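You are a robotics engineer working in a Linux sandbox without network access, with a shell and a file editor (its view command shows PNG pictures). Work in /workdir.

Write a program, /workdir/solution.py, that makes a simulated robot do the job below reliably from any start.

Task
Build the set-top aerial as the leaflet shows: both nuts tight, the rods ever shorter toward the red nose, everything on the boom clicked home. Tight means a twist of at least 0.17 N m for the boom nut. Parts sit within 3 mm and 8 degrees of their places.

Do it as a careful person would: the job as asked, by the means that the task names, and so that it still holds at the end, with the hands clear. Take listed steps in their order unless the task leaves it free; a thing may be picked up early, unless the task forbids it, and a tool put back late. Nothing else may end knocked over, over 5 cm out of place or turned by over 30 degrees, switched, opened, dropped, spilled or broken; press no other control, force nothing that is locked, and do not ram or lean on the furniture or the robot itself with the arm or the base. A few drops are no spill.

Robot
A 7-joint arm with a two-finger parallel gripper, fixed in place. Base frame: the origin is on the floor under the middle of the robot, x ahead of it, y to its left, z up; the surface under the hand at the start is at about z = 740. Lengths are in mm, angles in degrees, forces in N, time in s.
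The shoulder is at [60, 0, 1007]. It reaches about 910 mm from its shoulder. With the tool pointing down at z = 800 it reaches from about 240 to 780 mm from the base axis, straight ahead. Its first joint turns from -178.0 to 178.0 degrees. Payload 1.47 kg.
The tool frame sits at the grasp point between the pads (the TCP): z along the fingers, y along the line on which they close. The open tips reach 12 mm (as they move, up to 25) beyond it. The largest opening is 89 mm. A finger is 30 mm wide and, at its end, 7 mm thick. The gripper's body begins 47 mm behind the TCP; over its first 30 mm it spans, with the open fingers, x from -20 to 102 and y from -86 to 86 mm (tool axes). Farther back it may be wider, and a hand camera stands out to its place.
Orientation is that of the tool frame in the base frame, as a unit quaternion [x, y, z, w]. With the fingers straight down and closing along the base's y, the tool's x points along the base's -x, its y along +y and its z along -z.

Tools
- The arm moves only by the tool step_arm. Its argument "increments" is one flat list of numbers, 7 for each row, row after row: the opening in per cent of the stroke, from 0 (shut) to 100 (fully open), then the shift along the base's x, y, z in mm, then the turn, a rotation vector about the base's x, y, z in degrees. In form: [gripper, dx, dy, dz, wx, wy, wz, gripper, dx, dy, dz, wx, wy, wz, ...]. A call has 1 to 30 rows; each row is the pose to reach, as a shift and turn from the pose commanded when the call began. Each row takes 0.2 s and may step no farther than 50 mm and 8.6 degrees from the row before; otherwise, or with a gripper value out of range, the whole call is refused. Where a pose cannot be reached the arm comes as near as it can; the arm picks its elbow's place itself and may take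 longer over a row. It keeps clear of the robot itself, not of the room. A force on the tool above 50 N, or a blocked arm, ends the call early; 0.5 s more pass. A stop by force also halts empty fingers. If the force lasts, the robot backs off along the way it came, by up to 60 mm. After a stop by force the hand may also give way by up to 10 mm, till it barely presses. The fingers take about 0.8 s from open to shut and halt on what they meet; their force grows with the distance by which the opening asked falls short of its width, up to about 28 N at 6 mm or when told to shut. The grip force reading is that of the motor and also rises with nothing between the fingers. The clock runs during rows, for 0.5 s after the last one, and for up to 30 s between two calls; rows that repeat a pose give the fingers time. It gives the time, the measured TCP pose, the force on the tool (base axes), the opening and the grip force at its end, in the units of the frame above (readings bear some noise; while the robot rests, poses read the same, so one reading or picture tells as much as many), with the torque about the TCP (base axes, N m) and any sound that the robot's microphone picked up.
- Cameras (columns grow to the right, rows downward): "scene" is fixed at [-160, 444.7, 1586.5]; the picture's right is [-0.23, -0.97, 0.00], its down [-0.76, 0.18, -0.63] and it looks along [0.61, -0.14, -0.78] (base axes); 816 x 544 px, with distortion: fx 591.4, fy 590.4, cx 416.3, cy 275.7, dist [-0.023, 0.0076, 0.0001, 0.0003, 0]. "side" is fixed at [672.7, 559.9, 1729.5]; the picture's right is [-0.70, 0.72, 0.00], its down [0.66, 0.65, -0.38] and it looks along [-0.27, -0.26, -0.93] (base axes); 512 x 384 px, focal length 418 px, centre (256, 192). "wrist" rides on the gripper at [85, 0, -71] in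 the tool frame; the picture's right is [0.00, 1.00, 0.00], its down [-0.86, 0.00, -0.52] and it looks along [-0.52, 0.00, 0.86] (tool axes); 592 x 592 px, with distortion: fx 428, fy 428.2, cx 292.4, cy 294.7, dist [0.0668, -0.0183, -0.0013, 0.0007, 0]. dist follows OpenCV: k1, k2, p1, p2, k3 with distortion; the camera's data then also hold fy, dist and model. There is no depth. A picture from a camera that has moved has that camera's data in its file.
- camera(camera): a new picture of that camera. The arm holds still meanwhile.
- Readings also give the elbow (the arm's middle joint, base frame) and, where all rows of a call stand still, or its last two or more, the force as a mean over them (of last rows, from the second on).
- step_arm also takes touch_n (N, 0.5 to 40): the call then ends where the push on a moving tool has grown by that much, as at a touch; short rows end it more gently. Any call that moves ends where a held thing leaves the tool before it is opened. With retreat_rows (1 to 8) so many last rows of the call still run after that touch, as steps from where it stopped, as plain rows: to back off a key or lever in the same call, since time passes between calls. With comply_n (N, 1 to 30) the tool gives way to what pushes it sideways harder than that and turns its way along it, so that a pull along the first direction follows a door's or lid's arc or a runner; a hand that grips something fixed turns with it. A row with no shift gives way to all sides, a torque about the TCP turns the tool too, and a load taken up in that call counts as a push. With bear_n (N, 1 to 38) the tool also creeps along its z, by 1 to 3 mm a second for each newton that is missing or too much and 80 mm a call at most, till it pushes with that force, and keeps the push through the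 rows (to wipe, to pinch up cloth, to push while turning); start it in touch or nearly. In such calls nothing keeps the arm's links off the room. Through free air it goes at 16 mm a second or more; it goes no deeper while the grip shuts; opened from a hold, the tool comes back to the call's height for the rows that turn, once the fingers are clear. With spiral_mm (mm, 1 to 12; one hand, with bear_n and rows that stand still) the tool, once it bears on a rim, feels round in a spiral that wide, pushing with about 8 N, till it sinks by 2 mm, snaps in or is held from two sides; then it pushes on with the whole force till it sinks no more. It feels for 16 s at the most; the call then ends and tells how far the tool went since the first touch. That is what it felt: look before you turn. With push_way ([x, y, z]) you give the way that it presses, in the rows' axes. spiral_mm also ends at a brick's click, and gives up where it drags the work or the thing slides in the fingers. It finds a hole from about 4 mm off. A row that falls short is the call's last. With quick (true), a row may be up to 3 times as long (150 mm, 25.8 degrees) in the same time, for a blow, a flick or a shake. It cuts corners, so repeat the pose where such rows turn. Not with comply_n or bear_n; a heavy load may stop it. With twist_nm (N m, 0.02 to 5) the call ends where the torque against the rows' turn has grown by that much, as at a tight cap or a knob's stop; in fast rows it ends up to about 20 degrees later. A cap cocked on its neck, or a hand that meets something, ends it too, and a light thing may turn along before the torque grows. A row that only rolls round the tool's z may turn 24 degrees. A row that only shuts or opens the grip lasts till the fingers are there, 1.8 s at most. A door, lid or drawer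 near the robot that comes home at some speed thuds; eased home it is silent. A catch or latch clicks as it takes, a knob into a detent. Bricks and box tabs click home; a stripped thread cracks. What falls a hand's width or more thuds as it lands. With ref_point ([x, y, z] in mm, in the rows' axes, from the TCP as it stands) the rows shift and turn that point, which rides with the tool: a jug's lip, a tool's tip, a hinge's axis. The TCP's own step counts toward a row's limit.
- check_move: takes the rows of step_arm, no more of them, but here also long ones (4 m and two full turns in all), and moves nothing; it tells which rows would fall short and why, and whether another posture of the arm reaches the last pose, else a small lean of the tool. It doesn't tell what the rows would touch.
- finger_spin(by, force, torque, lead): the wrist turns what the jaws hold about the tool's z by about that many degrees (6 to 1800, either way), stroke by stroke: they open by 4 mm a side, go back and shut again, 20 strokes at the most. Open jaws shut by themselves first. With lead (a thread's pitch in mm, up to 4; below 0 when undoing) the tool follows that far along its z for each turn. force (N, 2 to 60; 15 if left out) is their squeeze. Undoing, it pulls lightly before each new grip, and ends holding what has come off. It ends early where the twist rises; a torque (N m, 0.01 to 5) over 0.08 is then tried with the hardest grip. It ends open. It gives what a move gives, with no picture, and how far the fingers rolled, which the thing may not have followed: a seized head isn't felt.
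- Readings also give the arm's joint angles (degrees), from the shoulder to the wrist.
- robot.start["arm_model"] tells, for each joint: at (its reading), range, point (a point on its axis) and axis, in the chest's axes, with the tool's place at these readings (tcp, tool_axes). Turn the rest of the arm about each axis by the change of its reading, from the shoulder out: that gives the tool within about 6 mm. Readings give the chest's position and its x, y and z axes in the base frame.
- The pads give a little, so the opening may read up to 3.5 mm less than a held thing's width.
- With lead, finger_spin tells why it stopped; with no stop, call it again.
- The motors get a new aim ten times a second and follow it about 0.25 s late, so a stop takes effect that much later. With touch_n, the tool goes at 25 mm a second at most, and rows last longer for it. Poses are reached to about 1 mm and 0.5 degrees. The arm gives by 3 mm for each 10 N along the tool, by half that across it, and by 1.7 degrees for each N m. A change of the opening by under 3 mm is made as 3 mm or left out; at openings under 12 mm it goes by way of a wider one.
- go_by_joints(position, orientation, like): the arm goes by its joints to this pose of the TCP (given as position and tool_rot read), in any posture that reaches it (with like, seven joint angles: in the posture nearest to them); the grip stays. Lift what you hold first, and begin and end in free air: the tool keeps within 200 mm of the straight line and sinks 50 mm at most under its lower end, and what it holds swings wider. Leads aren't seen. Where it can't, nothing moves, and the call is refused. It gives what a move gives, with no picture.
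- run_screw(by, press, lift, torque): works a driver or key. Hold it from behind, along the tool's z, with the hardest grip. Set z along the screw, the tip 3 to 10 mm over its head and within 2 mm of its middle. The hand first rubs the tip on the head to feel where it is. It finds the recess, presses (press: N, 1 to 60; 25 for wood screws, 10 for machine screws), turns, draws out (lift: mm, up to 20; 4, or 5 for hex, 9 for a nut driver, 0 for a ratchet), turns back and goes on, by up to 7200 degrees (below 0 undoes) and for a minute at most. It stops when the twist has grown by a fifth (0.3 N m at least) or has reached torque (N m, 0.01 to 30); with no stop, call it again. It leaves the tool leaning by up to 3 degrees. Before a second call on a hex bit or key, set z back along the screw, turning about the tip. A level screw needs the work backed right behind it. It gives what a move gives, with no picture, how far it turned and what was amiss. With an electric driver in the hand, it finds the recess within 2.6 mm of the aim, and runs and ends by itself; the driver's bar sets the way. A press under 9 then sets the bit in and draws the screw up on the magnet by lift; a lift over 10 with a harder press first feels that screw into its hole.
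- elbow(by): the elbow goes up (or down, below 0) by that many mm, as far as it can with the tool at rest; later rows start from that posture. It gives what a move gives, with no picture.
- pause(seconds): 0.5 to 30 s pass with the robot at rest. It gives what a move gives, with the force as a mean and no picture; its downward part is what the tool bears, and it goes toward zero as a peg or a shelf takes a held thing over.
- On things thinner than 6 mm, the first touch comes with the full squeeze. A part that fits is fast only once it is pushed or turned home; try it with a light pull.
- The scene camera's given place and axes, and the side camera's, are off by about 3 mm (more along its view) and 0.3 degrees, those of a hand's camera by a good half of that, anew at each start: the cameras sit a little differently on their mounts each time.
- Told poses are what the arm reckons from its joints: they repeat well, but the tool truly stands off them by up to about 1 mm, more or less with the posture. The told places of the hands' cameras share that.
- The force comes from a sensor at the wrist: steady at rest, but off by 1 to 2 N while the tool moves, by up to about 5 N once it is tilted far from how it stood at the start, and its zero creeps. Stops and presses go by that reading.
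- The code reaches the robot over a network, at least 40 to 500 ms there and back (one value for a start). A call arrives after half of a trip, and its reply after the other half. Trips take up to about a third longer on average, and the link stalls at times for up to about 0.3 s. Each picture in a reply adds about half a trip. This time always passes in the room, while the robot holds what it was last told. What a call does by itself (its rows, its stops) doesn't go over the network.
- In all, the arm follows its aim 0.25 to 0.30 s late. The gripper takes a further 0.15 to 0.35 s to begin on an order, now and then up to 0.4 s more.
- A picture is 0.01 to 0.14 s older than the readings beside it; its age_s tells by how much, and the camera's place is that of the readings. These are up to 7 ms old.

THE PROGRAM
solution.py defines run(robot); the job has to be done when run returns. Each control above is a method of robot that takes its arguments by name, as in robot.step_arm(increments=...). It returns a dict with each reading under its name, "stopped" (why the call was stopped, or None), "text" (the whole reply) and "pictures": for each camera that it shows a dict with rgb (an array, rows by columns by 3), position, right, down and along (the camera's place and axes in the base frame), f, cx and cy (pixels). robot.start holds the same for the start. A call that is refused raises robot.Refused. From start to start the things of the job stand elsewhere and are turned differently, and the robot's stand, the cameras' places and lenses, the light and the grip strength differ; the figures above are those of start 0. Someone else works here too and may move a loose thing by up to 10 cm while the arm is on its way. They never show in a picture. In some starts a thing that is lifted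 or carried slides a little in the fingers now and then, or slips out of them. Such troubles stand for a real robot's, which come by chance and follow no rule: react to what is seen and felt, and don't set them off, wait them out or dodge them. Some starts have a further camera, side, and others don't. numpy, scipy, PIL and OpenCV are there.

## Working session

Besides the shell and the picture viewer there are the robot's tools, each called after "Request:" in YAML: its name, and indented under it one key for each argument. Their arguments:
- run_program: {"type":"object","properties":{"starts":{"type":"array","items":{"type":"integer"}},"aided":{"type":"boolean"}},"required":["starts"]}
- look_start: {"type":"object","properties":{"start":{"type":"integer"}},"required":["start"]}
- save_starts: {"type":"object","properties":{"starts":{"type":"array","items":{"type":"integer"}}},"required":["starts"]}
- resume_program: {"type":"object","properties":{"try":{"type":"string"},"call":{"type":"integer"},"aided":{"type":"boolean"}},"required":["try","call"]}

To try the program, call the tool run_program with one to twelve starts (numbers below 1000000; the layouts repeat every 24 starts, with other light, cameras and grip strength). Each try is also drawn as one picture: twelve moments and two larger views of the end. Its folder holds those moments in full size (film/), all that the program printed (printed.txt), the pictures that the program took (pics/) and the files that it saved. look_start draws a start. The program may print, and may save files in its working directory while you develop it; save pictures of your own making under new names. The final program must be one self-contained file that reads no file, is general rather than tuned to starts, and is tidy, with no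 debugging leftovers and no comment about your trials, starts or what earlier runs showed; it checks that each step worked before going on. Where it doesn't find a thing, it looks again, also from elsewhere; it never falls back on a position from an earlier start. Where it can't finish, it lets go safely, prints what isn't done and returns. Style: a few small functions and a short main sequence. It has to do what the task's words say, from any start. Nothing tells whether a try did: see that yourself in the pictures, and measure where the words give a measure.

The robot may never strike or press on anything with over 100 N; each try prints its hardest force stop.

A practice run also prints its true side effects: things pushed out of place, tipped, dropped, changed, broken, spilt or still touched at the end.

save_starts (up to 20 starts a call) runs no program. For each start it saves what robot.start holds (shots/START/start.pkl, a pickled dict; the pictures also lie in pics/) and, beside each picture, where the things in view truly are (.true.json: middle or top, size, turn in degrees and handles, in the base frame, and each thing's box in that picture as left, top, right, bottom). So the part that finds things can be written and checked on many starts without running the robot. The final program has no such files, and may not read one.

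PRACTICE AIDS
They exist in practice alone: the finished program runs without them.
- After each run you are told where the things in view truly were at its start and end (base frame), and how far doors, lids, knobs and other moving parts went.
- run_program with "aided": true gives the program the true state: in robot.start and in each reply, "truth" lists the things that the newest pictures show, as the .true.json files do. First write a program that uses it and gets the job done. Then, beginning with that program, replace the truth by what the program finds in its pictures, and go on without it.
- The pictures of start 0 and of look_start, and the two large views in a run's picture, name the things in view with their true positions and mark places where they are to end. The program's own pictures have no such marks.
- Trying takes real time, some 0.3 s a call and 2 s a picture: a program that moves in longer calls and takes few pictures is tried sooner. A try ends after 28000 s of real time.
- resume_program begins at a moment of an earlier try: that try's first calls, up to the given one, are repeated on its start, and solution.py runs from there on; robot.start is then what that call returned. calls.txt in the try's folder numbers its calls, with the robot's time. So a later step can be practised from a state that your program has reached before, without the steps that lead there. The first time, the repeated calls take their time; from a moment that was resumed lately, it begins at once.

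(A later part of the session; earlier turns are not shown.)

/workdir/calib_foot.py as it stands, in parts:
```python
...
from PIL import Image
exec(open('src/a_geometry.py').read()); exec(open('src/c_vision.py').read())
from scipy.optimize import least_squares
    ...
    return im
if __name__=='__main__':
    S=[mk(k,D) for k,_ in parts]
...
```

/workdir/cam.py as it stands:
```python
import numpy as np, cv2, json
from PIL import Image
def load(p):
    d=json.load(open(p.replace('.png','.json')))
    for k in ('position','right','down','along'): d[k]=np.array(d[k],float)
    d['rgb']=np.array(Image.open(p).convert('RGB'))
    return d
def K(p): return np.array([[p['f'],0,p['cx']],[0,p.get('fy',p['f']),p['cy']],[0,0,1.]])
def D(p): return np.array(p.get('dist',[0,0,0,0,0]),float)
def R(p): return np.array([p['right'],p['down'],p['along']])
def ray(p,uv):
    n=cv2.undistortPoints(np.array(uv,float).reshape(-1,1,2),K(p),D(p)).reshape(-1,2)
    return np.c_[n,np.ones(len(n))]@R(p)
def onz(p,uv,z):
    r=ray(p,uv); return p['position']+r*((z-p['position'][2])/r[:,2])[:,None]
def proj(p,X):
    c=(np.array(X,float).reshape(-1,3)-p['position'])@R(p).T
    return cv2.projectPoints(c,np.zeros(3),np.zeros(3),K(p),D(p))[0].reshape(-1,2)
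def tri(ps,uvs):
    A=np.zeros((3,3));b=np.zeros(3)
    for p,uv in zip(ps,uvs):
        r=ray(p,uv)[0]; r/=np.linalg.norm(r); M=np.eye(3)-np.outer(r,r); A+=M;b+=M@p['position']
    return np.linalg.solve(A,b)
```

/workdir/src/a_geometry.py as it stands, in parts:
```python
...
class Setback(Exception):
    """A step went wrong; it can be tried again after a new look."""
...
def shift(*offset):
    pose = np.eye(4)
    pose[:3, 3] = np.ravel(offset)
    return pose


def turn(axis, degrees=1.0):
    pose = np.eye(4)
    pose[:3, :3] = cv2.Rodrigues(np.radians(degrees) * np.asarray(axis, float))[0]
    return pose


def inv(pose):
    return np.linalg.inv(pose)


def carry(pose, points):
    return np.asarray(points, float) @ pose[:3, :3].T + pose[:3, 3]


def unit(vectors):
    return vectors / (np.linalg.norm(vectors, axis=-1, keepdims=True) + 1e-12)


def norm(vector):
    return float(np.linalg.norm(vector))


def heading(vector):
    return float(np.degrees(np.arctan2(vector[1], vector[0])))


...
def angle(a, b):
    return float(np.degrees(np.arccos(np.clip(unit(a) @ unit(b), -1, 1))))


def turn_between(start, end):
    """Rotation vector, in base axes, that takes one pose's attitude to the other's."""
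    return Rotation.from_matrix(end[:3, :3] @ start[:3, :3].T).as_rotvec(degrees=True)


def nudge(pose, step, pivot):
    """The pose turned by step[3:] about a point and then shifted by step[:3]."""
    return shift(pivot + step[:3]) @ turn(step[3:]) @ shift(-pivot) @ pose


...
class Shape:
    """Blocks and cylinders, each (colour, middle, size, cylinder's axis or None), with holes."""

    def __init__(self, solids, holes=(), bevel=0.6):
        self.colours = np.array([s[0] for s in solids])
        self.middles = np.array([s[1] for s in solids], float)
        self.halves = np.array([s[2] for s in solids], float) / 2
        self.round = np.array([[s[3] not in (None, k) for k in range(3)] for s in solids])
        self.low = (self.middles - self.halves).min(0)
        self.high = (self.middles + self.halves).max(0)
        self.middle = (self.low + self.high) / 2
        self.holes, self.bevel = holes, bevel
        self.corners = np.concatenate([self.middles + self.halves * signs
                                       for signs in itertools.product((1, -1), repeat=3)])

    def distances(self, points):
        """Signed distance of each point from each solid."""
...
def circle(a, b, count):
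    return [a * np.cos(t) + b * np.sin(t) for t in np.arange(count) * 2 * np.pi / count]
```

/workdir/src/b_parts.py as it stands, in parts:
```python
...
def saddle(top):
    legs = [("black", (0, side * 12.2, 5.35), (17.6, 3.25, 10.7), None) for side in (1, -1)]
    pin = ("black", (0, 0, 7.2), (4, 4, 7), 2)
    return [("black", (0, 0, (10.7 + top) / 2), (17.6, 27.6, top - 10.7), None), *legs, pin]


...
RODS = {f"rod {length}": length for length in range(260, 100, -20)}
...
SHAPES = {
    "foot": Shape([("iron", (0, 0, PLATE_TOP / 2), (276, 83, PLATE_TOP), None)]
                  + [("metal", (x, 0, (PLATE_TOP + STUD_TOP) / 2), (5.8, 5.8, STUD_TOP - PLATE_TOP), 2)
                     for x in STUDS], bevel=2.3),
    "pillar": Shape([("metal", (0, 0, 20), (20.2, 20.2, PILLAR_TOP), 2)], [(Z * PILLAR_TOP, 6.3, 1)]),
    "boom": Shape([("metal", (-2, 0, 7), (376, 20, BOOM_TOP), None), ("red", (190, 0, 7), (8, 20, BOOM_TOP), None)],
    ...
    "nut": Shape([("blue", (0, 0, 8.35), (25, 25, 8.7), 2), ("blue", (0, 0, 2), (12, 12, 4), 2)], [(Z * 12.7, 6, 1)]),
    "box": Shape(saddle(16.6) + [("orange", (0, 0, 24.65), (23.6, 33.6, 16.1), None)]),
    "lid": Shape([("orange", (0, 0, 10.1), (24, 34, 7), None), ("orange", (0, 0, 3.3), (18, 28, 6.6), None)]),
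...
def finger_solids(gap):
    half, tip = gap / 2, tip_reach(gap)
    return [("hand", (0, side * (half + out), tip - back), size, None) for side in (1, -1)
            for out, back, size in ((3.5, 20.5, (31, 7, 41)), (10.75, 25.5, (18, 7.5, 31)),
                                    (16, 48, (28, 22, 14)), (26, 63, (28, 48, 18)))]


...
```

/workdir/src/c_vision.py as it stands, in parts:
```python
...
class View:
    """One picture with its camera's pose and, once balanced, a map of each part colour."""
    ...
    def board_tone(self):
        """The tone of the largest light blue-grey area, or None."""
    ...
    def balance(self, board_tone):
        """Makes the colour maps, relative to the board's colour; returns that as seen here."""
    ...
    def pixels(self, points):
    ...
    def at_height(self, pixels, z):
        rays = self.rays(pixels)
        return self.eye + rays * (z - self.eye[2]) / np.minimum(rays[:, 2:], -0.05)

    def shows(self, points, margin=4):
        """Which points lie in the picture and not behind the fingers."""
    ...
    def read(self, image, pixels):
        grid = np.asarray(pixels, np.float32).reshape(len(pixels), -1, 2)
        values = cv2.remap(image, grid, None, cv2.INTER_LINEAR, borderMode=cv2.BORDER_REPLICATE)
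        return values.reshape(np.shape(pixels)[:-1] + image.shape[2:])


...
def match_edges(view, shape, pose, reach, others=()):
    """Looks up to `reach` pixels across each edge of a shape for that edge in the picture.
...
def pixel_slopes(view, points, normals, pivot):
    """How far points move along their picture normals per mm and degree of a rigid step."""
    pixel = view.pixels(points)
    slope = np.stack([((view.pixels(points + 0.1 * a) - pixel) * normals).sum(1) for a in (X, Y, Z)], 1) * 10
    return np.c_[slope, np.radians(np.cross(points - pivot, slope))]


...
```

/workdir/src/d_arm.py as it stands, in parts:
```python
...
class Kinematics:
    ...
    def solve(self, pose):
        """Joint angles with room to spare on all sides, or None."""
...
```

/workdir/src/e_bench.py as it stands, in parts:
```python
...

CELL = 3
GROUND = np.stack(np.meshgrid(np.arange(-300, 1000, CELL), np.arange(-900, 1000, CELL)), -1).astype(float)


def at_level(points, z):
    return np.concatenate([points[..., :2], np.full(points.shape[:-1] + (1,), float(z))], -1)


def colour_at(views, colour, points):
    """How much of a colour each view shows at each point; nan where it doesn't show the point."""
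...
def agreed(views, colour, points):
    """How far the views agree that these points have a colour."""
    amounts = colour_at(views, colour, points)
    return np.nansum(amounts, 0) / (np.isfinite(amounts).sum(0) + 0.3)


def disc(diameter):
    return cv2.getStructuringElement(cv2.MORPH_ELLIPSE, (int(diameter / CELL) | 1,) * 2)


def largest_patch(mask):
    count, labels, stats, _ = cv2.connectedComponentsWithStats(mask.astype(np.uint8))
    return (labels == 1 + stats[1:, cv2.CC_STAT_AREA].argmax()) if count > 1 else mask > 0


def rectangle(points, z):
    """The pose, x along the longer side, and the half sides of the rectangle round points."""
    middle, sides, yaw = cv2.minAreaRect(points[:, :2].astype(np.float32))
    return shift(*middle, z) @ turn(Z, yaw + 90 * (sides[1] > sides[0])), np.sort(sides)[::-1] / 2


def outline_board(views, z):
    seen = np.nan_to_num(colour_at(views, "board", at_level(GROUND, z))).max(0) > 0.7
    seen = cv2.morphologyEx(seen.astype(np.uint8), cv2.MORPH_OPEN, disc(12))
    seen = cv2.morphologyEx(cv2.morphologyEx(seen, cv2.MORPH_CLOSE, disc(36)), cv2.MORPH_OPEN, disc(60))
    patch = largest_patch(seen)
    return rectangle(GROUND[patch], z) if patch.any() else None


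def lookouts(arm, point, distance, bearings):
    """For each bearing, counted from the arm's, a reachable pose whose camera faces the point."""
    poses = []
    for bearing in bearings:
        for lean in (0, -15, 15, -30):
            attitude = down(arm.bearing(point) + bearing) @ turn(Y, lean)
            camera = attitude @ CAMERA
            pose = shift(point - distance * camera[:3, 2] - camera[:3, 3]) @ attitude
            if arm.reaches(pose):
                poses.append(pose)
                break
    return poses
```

View /workdir/v/m1.png

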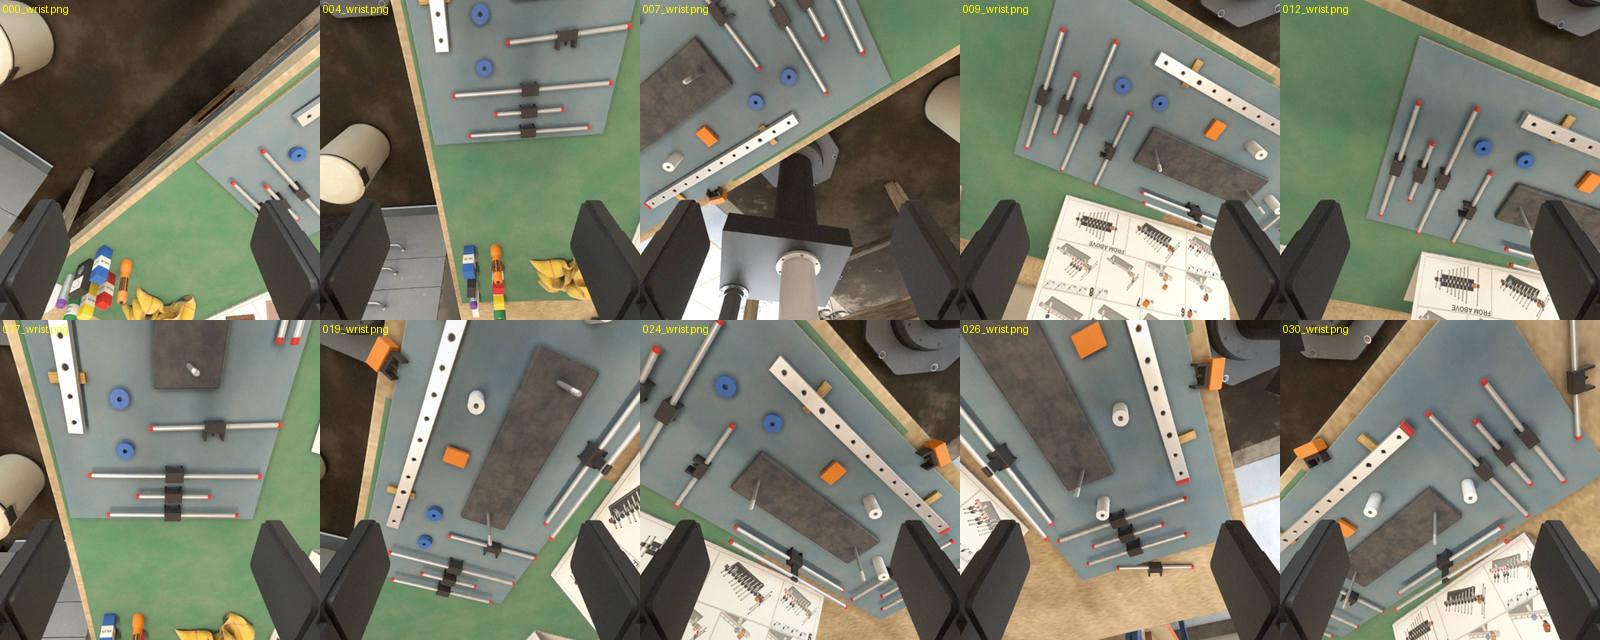

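```bash
cd /workdir && cat > src/f_find.py <<'EOF'
# ---------------------------------------------------------------- where parts may be

def caps(views, board):
    """The places of small red patches, where their rays from several views meet."""
    rays, owners = [], []
    for k, view in enumerate(views):
        _, _, stats, centres = cv2.connectedComponentsWithStats(((view.maps["red"] > 0.5) & view.clear).view(np.uint8))
        centres = centres[1:][stats[1:, cv2.CC_STAT_AREA] >= 8]
        if len(centres):
            near = board.overhang(view.at_height(centres, board.top + 14)) < SURROUND
            rays += list(view.rays(centres)[near])
            owners += [k] * near.sum()
    rays, owners = np.reshape(rays, (-1, 3)), np.array(owners, int)
    eyes, heights = np.array([view.eye for view in views])[owners], np.arange(-6.0, 124)
    found = []
    for eye, ray in zip(eyes, rays):
        points = eye + ray * ((board.top + heights - eye[2]) / ray[2])[:, None]
        near = np.maximum(1 - (np.cross(points[:, None] - eyes, rays) ** 2).sum(2) / 3.5 ** 2, 0)
        votes = sum(near[:, owners == k].max(1) for k in set(owners)) - np.abs(heights - 14) / 200
        found.append((votes.max(), points[votes.argmax()]))
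    return distinct(found, 6)


def distinct(rated_points, spacing):
    """The best of (rating, point) pairs that lie some way apart, best first."""
    kept = []
    for _, point in sorted(rated_points, key=lambda pair: -pair[0]):
        if all(norm(point - other) > spacing for other in kept):
            kept.append(point)
    return kept


def lumps(views, colour, board, width):
    """The middles of lumps of a colour about this wide, at any height."""
    area, found = board.area(SURROUND), []
    for z in board.top + np.array([0, 9, 19, 29, 45, 65, 78, 92]):
        level = agreed(views, colour, at_level(area, z)).astype(np.float32)
        inner, outer = (cv2.GaussianBlur(level, (0, 0), width / CELL * k) for k in (0.25, 0.9))
        rating = inner - outer
        peaks = (rating == cv2.dilate(rating, disc(width))) & (inner > 0.55) & (rating > 0.2)
        found += zip(inner[peaks] + rating[peaks], at_level(area[peaks], z))
    return distinct(found, width)


def along(origin, way):
    """A pose whose y points this way and whose x is level."""
    pose, across = shift(origin), unit(np.cross(way, Z))
    pose[:3, :3] = np.transpose([across, unit(way), np.cross(across, unit(way))])
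    return pose


def bar_guesses(name, views, board):
    length, height = (270, 22.6) if name == "reflector" else (RODS[name], BAR_HEIGHT)
    for one, two in itertools.combinations(caps(views, board), 2):
        if abs(norm(two - one) - (length - 5.5)) < 5:
            line = one + (two - one) * np.r_[0.06:0.36:8j, 0.64:0.94:8j][:, None]
            if agreed(views, "metal", line).mean() > 0.4:
                for roll in (0, 90, 180, 270):
                    yield along((one + two) / 2, two - one) @ turn(Y, roll) @ shift(0, 0, -height)


def boom_guesses(name, views, board):
    ways = np.array([turn(Z, yaw) @ turn(Y, pitch) for yaw in range(0, 360, 2) for pitch in (0, -5, 5)])
    stripe = np.stack(np.meshgrid(np.linspace(-365, -20, 12), (0, -19, 19), 0), -1).reshape(3, 12, 3)
    found = []
    for nose in caps(views, board):
        metal = agreed(views, "metal", nose + np.einsum("wij,skj->wski", ways[:, :3, :3], stripe)).mean(2)
        rating = metal[:, 0] - metal[:, 1:].mean(1)
        found.append((rating.max(), shift(nose) @ ways[rating.argmax()]))
    for _, pose in sorted(found, key=lambda pair: -pair[0])[:3]:
        yield from (pose @ turn(X, roll) @ shift(-190, 0, -9) for roll in (0, 90, 180, 270))


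def foot_guesses(name, views, board):
    area = board.area(0)
    dark = agreed(views, "iron", at_level(area, board.top + PLATE_TOP)) > 0.5
    dark = cv2.morphologyEx(dark.view(np.uint8), cv2.MORPH_CLOSE, disc(9))
    patch = largest_patch(cv2.morphologyEx(dark, cv2.MORPH_OPEN, disc(45)))
    if patch.any():
        yield rectangle(area[patch], board.top)[0]


def lump_guesses(name, views, board):
    shape = SHAPES[name]
    body = np.prod(shape.halves, 1).argmax()
    if shape.round[body].any():
        attitudes = [turn(X, 0), turn(X, 180)] + [turn(Z, yaw) @ turn(Y, 90) for yaw in range(0, 180, 30)]
    else:
        attitudes = [turn(Z, yaw) @ turn(X, roll) for roll in (0, 180) for yaw in range(0, 180, 30)]
        attitudes += [turn(Z, yaw) @ turn(axis, 90) for axis in (X, Y) for yaw in range(0, 360, 30)]
    for middle in lumps(views, shape.colours[body], board, 22)[:6]:
        yield from (shift(middle) @ attitude @ shift(-shape.middles[body]) for attitude in attitudes)


def guesses(name, views, board):
    finder = {"foot": foot_guesses, "boom": boom_guesses, "reflector": bar_guesses}.get(name, lump_guesses)
    return list((bar_guesses if name in RODS else finder)(name, views, board))


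EOF
python - <<'EOF'
s=open('src/e_bench.py').read()
a=s.index("def outline_board"); b=s.index("def lookouts")
s=s[:a]+'''class Board:
    """The blue board that the kit lies on; its y points away from the robot."""

    def __init__(self, views, top):
        seen = np.nan_to_num(colour_at(views, "board", at_level(GROUND, top))).max(0) > 0.7
        seen = cv2.morphologyEx(seen.view(np.uint8), cv2.MORPH_OPEN, disc(12))
        seen = cv2.morphologyEx(cv2.morphologyEx(seen, cv2.MORPH_CLOSE, disc(36)), cv2.MORPH_OPEN, disc(60))
        if not seen.any():
            raise Setback("the board is not in sight")
        self.pose, self.half = rectangle(GROUND[largest_patch(seen)], 0)
        self.pose = self.pose @ turn(Z, 180 * (self.pose[:2, 1] @ self.pose[:2, 3] < 0))
        self.top = top

    def overhang(self, points):
        """How far points lie outside the board's rim; below 0 inside."""
        return (np.abs(carry(inv(self.pose), points)[..., :2]) - self.half).max(-1)

    def floor(self, points):
        return self.top - BOARD_THICKNESS * (self.overhang(points) > 0)

    def area(self, margin, spacing=CELL):
        """A grid of points over the board and so far round it."""
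        x, y = (np.arange(-half - margin, half + margin + 1, spacing) for half in self.half)
        return carry(self.pose, np.stack(np.meshgrid(x, y, self.top), -1)[:, :, 0])


'''+s[b:]+"\n\n"
s=s.replace("CELL = 3\n","CELL = 3\nSURROUND = 130\nTABLE, BOARD_THICKNESS = 740, 8\n")
open('src/e_bench.py','w').write(s)
EOF
cat > off.py <<'EOF'
import glob,json,sys,time,pickle
from cam import load
from PIL import Image
for _f in sorted(glob.glob('/workdir/src/[a-y]_*.py')): exec(compile(open(_f).read(),_f,'exec'))
NAMES={'aerial boom':'boom','boom pillar':'pillar','boom nut':'nut','twin-rod reflector':'reflector','terminal box':'box','terminal box lid':'lid'}
def nm(t): return NAMES.get(t['name']) or 'rod %d'%t['size'][1]
def truth(k): return [dict(t,nm=nm(t)) for t in json.load(open(f'/workdir/shots/{k%24}/pics/000_scene.true.json'))['things']]
def views_of(run,n=None):
    vs=[View(load(f),Shape(finger_solids(89))) for f in sorted(glob.glob(run+'/pics/*wrist.png'))[:n]]
    tone=vs[0].board_tone()
    for v in vs: v.balance(tone)
    return vs
def draw(v,shape,T,size=300,half=40):
    c=v.pixels(carry(T,shape.middle)); h=half*428/norm(v.eye-T[:3,3]); s=size/2/h
    M=np.array([[s,0,size/2-s*c[0]],[0,s,size/2-s*c[1]]]); im=cv2.warpAffine((255*(v.rgb/255)**.7).astype('uint8'),M,(size,size),flags=cv2.INTER_CUBIC)
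    m=match_edges(v,shape,T,2)
    if m:
        for p,a in zip(v.pixels(m[0]),m[4]): cv2.circle(im,tuple(int(x) for x in (p*s+M[:,2]).round()),1,(0,255,0) if a==a else (255,255,0),-1)
    return im
EOF
cat > td.py <<'EOF'
exec(open('off.py').read())
for run in sys.argv[1:]:
    k=int(run.split('start')[1]); vs=views_of(run); t=time.time(); B=Board(vs,748); print(run,B.pose[:2,3],B.half,time.time()-t)
    T=truth(k)
    for name in SHAPES:
        t=time.time(); G=guesses(name,vs,B); S=SHAPES[name]
        mids=distinct([(0,carry(g,S.middle)) for g in G],14)
        tr=[x['centre'] for x in T if x['nm']==name]
        print(name,len(G),round(time.time()-t,2),[m.round().astype(int).tolist() for m in mids][:8],'|',tr)
EOF
OPENBLAS_NUM_THREADS=1 python td.py runs/012_start28 runs/012_start32
```

```text
runs/012_start28 [486.75009155 414.74996948] [362.74572754 164.40232849] 0.24502277374267578
foot 1 0.03 [[504, 434, 790]] | []
pillar 48 0.49 [[410, 568, 777], [318, 489, 777], [284, 447, 767], [516, 216, 777], [352, 375, 767], [467, 264, 767]] | [[316.0, 490.0, 768.0], [408.0, 567.0, 768.0]]
boom 12 0.86 [[398, 325, 766], [454, 283, 766], [642, 199, 765]] | [[402.0, 329.0, 763.0]]
nut 40 0.45 [[698, 368, 755], [558, 241, 755], [206, 831, 824], [221, 807, 838], [681, 368, 775]] | [[699.0, 370.0, 754.0], [561.0, 241.0, 754.0]]
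box 72 0.44 [[467, 353, 749], [467, 353, 765], [325, 309, 759], [325, 309, 775]] | [[329.0, 319.0, 754.0]]
lid 72 0.43 [[467, 353, 754], [325, 309, 764]] | [[468.0, 352.0, 755.0]]
reflector 28 0.07 [[540, 532, 799], [539, 534, 782], [539, 535, 765], [539, 534, 816]] | [[541.0, 534.0, 779.0]]
rod 260 8 0.07 [[681, 243, 762]] | [[682.0, 244.0, 760.0]]
rod 240 12 0.08 [[341, 585, 764], [344, 585, 777]] | [[341.0, 585.0, 760.0]]
rod 220 16 0.07 [[736, 188, 760], [735, 189, 774]] | [[736.0, 191.0, 760.0]]
rod 200 4 0.08 [[290, 640, 766]] | [[288.0, 639.0, 760.0]]
rod 180 4 0.08 [[654, 269, 762]] | [[655.0, 271.0, 760.0]]
rod 160 16 0.07 [[263, 666, 767]] | [[261.0, 665.0, 760.0]]
rod 140 12 0.07 [[315, 614, 764]] | [[314.0, 612.0, 760.0]]
rod 120 8 0.07 [[707, 216, 763]] | [[709.0, 217.0, 760.0]]
runs/012_start32 [344.25006104 485.25003052] [358.50311279 162.28100586] 0.22411370277404785
foot 1 0.03 [[362, 503, 790]] | []
pillar 48 0.49 [[225, 628, 777], [225, 628, 748], [382, 280, 767], [142, 516, 767], [212, 446, 767], [325, 333, 767]] | [[44.0, 716.0, 760.0], [225.0, 629.0, 768.0]]
boom 12 0.54 [[264, 400, 762], [312, 350, 762], [502, 271, 761]] | [[261.0, 400.0, 763.0]]
nut 40 0.43 [[494, 401, 755], [397, 333, 755], [87, 898, 824], [85, 917, 838], [98, 879, 838]] | [[397.0, 335.0, 754.0], [495.0, 400.0, 754.0]]
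box 72 0.43 [[293, 429, 749], [293, 429, 765], [231, 512, 749], [231, 512, 765]] | [[236.0, 519.0, 760.0]]
lid 72 0.44 [[293, 429, 754], [231, 512, 754]] | [[293.0, 429.0, 755.0]]
reflector 16 0.08 [[398, 604, 778], [398, 604, 760], [399, 603, 794], [398, 604, 811]] | [[399.0, 605.0, 779.0]]
rod 260 4 0.08 [[542, 315, 758]] | [[541.0, 315.0, 760.0]]
rod 240 4 0.08 [[199, 656, 759]] | [[200.0, 656.0, 760.0]]
rod 220 4 0.08 [[595, 262, 759]] | [[595.0, 261.0, 760.0]]
rod 200 8 0.08 [[593, 497, 757], [145, 709, 758]] | [[146.0, 709.0, 760.0]]
rod 180 4 0.07 [[514, 342, 758]] | [[514.0, 342.0, 760.0]]
rod 160 4 0.07 [[128, 793, 749]] | [[130.0, 797.0, 753.0]]
rod 140 8 0.07 [[173, 682, 758]] | [[173.0, 682.0, 760.0]]
rod 120 4 0.08 [[568, 288, 759]] | [[568.0, 288.0, 760.0]]
```

```bash
cd /workdir && python - <<'EOF'
s=open('src/f_find.py').read()
s=s.replace("views, board):\n    length","views, board, known):\n    length").replace("def boom_guesses(name, views, board):","def boom_guesses(name, views, board, known):").replace("def foot_guesses(name, views, board):","def foot_guesses(name, views, board, known):").replace("def lump_guesses(name, views, board):","def lump_guesses(name, views, board, known):")
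s=s.replace("""    for middle in lumps(views, shape.colours[body], board, 22)[:6]:
""","""    middles = lumps(views, shape.colours[body], board, 22)
    for middle in [point for point in middles if not any(part.covers(point, 3) for part in known)][:6]:
""")
a=s.index("def guesses(")
s=s[:a]+'''def guesses(name, views, board, known):
    """Rough poses of a part that the views suggest, leaving out the places of known parts."""
    finder = {"foot": foot_guesses, "boom": boom_guesses, "reflector": bar_guesses}.get(name, lump_guesses)
    poses = (bar_guesses if name in RODS else finder)(name, views, board, known)
    return [pose for pose in poses if not any(part.covers(carry(pose, SHAPES[name].core), 1) for part in known)]


def closest(views, point, count):
    """The views that show a point from the least distance."""
    showing = [view for view in views if view.shows(point[None], 25)[0]]
    return sorted(showing or views, key=lambda view: norm(view.eye - point))[:count]


def levelled(shape, pose, floors):
    """The pose laid flat on one of the floors, if it nearly lies so; else None."""
    up = pose[:3, np.abs(pose[2, :3]).argmax()]
    up, middle = up * np.sign(up[2]), carry(pose, shape.middle)
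    flat = nudge(pose, np.r_[0, 0, 0, unit(np.cross(up, Z)) * angle(up, Z)], middle)
    drops = np.asarray(floors) - carry(flat, shape.cloud)[:, 2].min()
    flat = shift(Z * drops[np.abs(drops).argmin()]) @ flat
    return flat if np.abs(carry(flat, shape.corners) - carry(pose, shape.corners))[:, 2].max() < 4.5 else None


'''
open('src/f_find.py','w').write(s)
s=open('src/a_geometry.py').read()
s=s.replace("        self.holes, self.bevel = holes, bevel\n","        self.body = np.prod(self.halves, 1).argmax() if len(solids) < 6 else 0\n        self.holes, self.bevel = holes, bevel\n")
s=s.replace("        self.body = np.prod(self.halves, 1).argmax() if len(solids) < 6 else 0\n","        self.core = self.middles[0]\n")
s=s.replace('''"""Blocks and cylinders, each (colour, middle, size, cylinder's axis or None), with holes."""''','''"""Blocks and cylinders, each (colour, middle, size, cylinder's axis or None), the main one first."""''')
open('src/a_geometry.py','w').write(s)
s=open('src/b_parts.py').read()
s=s.replace('Shape(saddle(16.6) + [("orange", (0, 0, 24.65), (23.6, 33.6, 16.1), None)])','Shape([("orange", (0, 0, 24.65), (23.6, 33.6, 16.1), None)] + saddle(16.6))')
open('src/b_parts.py','w').write(s)
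s=open('src/f_find.py').read()
s=s.replace("    body = np.prod(shape.halves, 1).argmax()\n","").replace("shape.round[body]","shape.round[0]").replace("shape.colours[body]","shape.colours[0]").replace("shift(-shape.middles[body])","shift(-shape.core)")
open('src/f_find.py','w').write(s)
EOF
cat > src/g_world.py <<'EOF'
# ---------------------------------------------------------------- what is known of the scene

ROUGH = (8, 8, 8, 15, 15, 20)
ON_FLOOR = (4, 4, 0.05, 0.01, 0.01, 6)
FINE = (3, 2, 1.5, 1.5)
GOOD_FIT = 0.25


class Part:
    def __init__(self, name):
        self.name, self.shape = name, SHAPES[name]
        self.pose, self.flat, self.mounted = None, False, False

    @property
    def place(self):
        return carry(self.pose, self.shape.core)

    @property
    def cloud(self):
        return carry(self.pose, self.shape.cloud)

    def covers(self, point, margin):
        return self.shape.distances(carry(inv(self.pose), [point])).min() < margin


class Scene:
    """The parts and the board, measured with the hand camera."""

    def __init__(self, arm):
        self.arm, self.board, self.tone = arm, None, None
        self.mounting = np.eye(4)
        self.parts = [Part(name) for name in ("foot", "boom", "reflector", *RODS, "box", "lid",
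                                              "nut", "nut", "pillar", "pillar")]

    def named(self, name):
        return [part for part in self.parts if part.name == name]

    def known(self, but=()):
        return [part for part in self.parts if part.pose is not None and part not in but]

    def near(self, point, but):
        """The known parts that might hide something at a point."""
        return [part for part in self.known(but) if part.covers(point, 70)]

    def detect(self, parts, views):
        """Looks for parts anywhere in the views; those that aren't found are left without a pose."""
        for part in parts:
            part.pose = None
        for name in dict.fromkeys(part.name for part in parts):
            shape, tried = SHAPES[name], []
            for guess in guesses(name, views, self.board, self.known()):
                tried.append(fit(shape, guess, closest(views, carry(guess, shape.core), 3), ROUGH, (10, 6, 4, 2.5)))
            tried.sort(key=lambda pair: -pair[1])
            for part in (part for part in parts if part.name == name):
                free = [pose for pose, _ in tried
                        if not any(other.covers(carry(pose, shape.core), 2) for other in self.known())]
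                fits = [self.measure(part, pose, views) for pose in free[:5]]
                pose, score, flat = max(fits, key=lambda result: result[1], default=(None, 0, False))
                part.pose, part.flat, part.score = (pose if score > GOOD_FIT else None), flat, score

    def measure(self, part, guess, views):
        """Fits a part in several views; gives its pose, the score and whether it lies flat."""
        place = carry(guess, part.shape.core)
        views, others = closest(views, place, 5), self.near(place, [part])
        pose, score = fit(part.shape, guess, views, ROUGH, (4, *FINE), others)
        floors = self.board.top + np.array([0, BATTEN if part.name == "boom" else -BOARD_THICKNESS])
        if (flat := levelled(part.shape, pose, floors)) is not None:
            flat, flat_score = fit(part.shape, flat, views, ON_FLOOR, FINE, others)
            if flat_score > 0.85 * score:
                return flat, max(score, flat_score), True
        return pose, score, False

    def calibrate(self, views):
        """Finds how the camera sits on the hand, by making all views agree on the parts."""
        parts = self.known()
        slack = np.concatenate([(3, 3, 3, 0.3, 0.3, 0.3), *[ON_FLOOR if part.flat else ROUGH for part in parts],
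                                np.full(3 * len(views), 0.3)])
        state, first = np.zeros(len(slack)), 6 + 6 * len(parts)
        for reach in (4, 3, 2, 2, 1.5, 1.5):
            normal, pull = np.diag(slack ** -2.0), -state / slack ** 2
            for (i, part), (j, view) in itertools.product(enumerate(parts), enumerate(views)):
                if match := match_edges(view, part.shape, part.pose, reach, self.near(part.place, [part])):
                    points, normals, offsets, sure, _ = match
                    eye = -pixel_slopes(view, points, normals, view.eye)
                    slopes = np.c_[eye[:, :3] @ view.pose[:3, :3], eye[:, 3:] @ view.pose[:3, :3],
                                   pixel_slopes(view, points, normals, part.place), eye[:, :3]]
                    index = np.r_[0:6, 6 + 6 * i:12 + 6 * i, first + 3 * j:first + 3 * j + 3]
                    weighted = slopes.T * sure / (1 + (offsets / (reach / 2)) ** 2) ** 2 / 2
                    normal[np.ix_(index, index)] += weighted @ slopes
                    pull[index] += weighted @ offsets
            step = np.linalg.solve(normal, pull)
            state += step
            self.mounting = shift(state[:3]) @ turn(state[3:6])
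            for part, move in zip(parts, step[6:first].reshape(-1, 6)):
                part.pose = nudge(part.pose, move, part.place)
            for view, stray in zip(views, state[first:].reshape(-1, 3)):
                view.pose = shift(stray) @ view.told @ self.mounting


EOF
sed -i 's/^TABLE, BOARD_THICKNESS = 740, 8/TABLE, BOARD_THICKNESS, BATTEN = 740, 8, 8/' src/e_bench.py
cat > td.py <<'EOF'
exec(open('off.py').read())
def report(S,T):
    for p in S.parts:
        tr=[x for x in T if x['nm']==p.name]
        if p.pose is None: print(f'  {p.name} MISSING {p.score:.2f}',[x['centre'] for x in tr]); continue
        m=carry(p.pose,p.shape.middle+(X*0)); tilt=angle(p.pose[:3,2],Z)
        if not tr: print(f'  {p.name} {p.score:.2f} {p.flat}',p.pose[:3,3].round(1),round(heading(p.pose[:,0]),1)); continue
        x=min(tr,key=lambda x:norm(m-x['centre'])); e=m-x['centre']
        if p.name=='pillar': tilt=min(tilt,180-tilt)
        bad=norm(e)>2.5 or abs(tilt-x['tilt'])>8
        if bad or '-v' in sys.argv: print(f'  {p.name} {p.score:.2f} flat {p.flat} err',e.round(1),f'tilt {tilt:.0f}/{x["tilt"]}','BAD' if bad else '')
    print('  scores',' '.join(f'{p.score:.2f}' for p in S.parts))
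if __name__=='__main__':
  for run in [a for a in sys.argv[1:] if a[0]!='-']:
    k=int(run.split('start')[1]); vs=views_of(run); t=time.time(); S=Scene(None); S.board=Board(vs,748)
    S.detect(S.parts,vs); print(run,round(time.time()-t,1)); print('  first ',' '.join(f'{p.score:.2f}' for p in S.parts))
    S.calibrate(vs); print('  he',S.mounting[:3,3].round(2),turn_between(np.eye(4),S.mounting).round(2),round(time.time()-t,1))
    S.detect(S.parts,vs); report(S,truth(k))
EOF
OPENBLAS_NUM_THREADS=1 python td.py -v runs/012_start28 runs/012_start32
```

```text
runs/012_start28 20.4
  first  0.39 0.53 0.40 0.59 0.38 0.58 0.44 0.59 0.46 0.47 0.61 0.38 0.33 0.59 0.43 0.45 0.40
  he [ 1.48 -0.46  0.54] [ 0.04  0.09 -0.25] 23.6
  foot 0.61 True [503.7 435.7 748. ] 135.2
  boom 0.83 flat True err [-1.3 -0.2  0. ] tilt 180/0 BAD
  reflector 0.70 flat True err [-1.8  1.1  0.1] tilt 0/0 
  rod 260 0.73 flat True err [-0.5  0.8  0.3] tilt 0/0 
  rod 240 0.75 flat True err [-2.1  0.5  0.3] tilt 0/0 
  rod 220 0.68 flat True err [-0.5  0.1  0.2] tilt 0/0 
  rod 200 0.60 flat False err [-3.1 -0.5  1.8] tilt 0/0 BAD
  rod 180 0.76 flat True err [-0.4  0.6  0.3] tilt 0/0 
  rod 160 0.59 flat False err [-3.2  0.2  2.1] tilt 0/0 BAD
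  rod 140 0.70 flat False err [-2.2 -0.2  1.8] tilt 0/0 BAD
  rod 120 0.73 flat True err [-0.4  0.9  0.3] tilt 0/0 
  box 0.67 flat False err [-2.3 -0.1  0.7] tilt 101/101 
  lid 0.80 flat True err [-1.7  0.5 -0.2] tilt 0/0 
  nut 0.82 flat True err [-0.7  1.1  0.3] tilt 0/0 
  nut 0.80 flat True err [-1.3  0.7  0.3] tilt 0/0 
  pillar 0.92 flat True err [-2.4  0.2  0. ] tilt 0/0 
  pillar 0.92 flat True err [-1.8  0.9  0. ] tilt 0/0 
  scores 0.61 0.83 0.70 0.73 0.75 0.68 0.60 0.76 0.59 0.70 0.73 0.67 0.80 0.82 0.80 0.92 0.92
runs/012_start32 16.2
  first  0.50 0.45 0.48 0.66 0.59 0.56 0.55 0.65 0.48 0.50 0.64 0.53 0.59 0.87 0.64 0.67 0.60
  he [ 0.14  0.22 -2.41] [-0.13 -0.17  0.25] 19.3
  foot 0.61 True [363.7 505.1 748. ] 135.0
  boom 0.71 flat True err [-0.2 -1.3 -0. ] tilt 0/0 
  reflector 0.66 flat True err [ 0.8 -1.   0.1] tilt 0/0 
  rod 260 0.77 flat True err [ 0.  -1.4  0.2] tilt 0/0 
  rod 240 0.66 flat True err [ 0.1 -0.9  0.2] tilt 0/0 
  rod 220 0.69 flat True err [-0.3 -1.2  0.2] tilt 0/0 
  rod 200 0.68 flat True err [0.1 0.1 0.2] tilt 0/0 
  rod 180 0.78 flat True err [ 0.2 -1.5  0.2] tilt 0/0 
  rod 160 0.63 flat False err [-0.1  0.1 -1.5] tilt 114/114 
  rod 140 0.66 flat True err [-0.1  0.2  0.2] tilt 0/0 
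  rod 120 0.75 flat True err [-0.1 -1.2  0.2] tilt 0/0 
  box 0.76 flat True err [-0.4 -0.6 -0.2] tilt 90/90 
  lid 0.74 flat True err [ 0.2 -0.6 -0.2] tilt 0/0 
  nut 0.95 flat True err [ 0.1 -0.6  0.3] tilt 0/0 
  nut 0.75 flat True err [ 0.4 -0.6  0.3] tilt 0/0 
  pillar 0.95 flat True err [ 0.4 -0.7 -0. ] tilt 0/0 
  pillar 0.81 flat True err [ 0.1 -0.4 -0. ] tilt 0/0 
  scores 0.61 0.71 0.66 0.77 0.66 0.69 0.68 0.78 0.63 0.66 0.75 0.76 0.74 0.95 0.75 0.95 0.81
```

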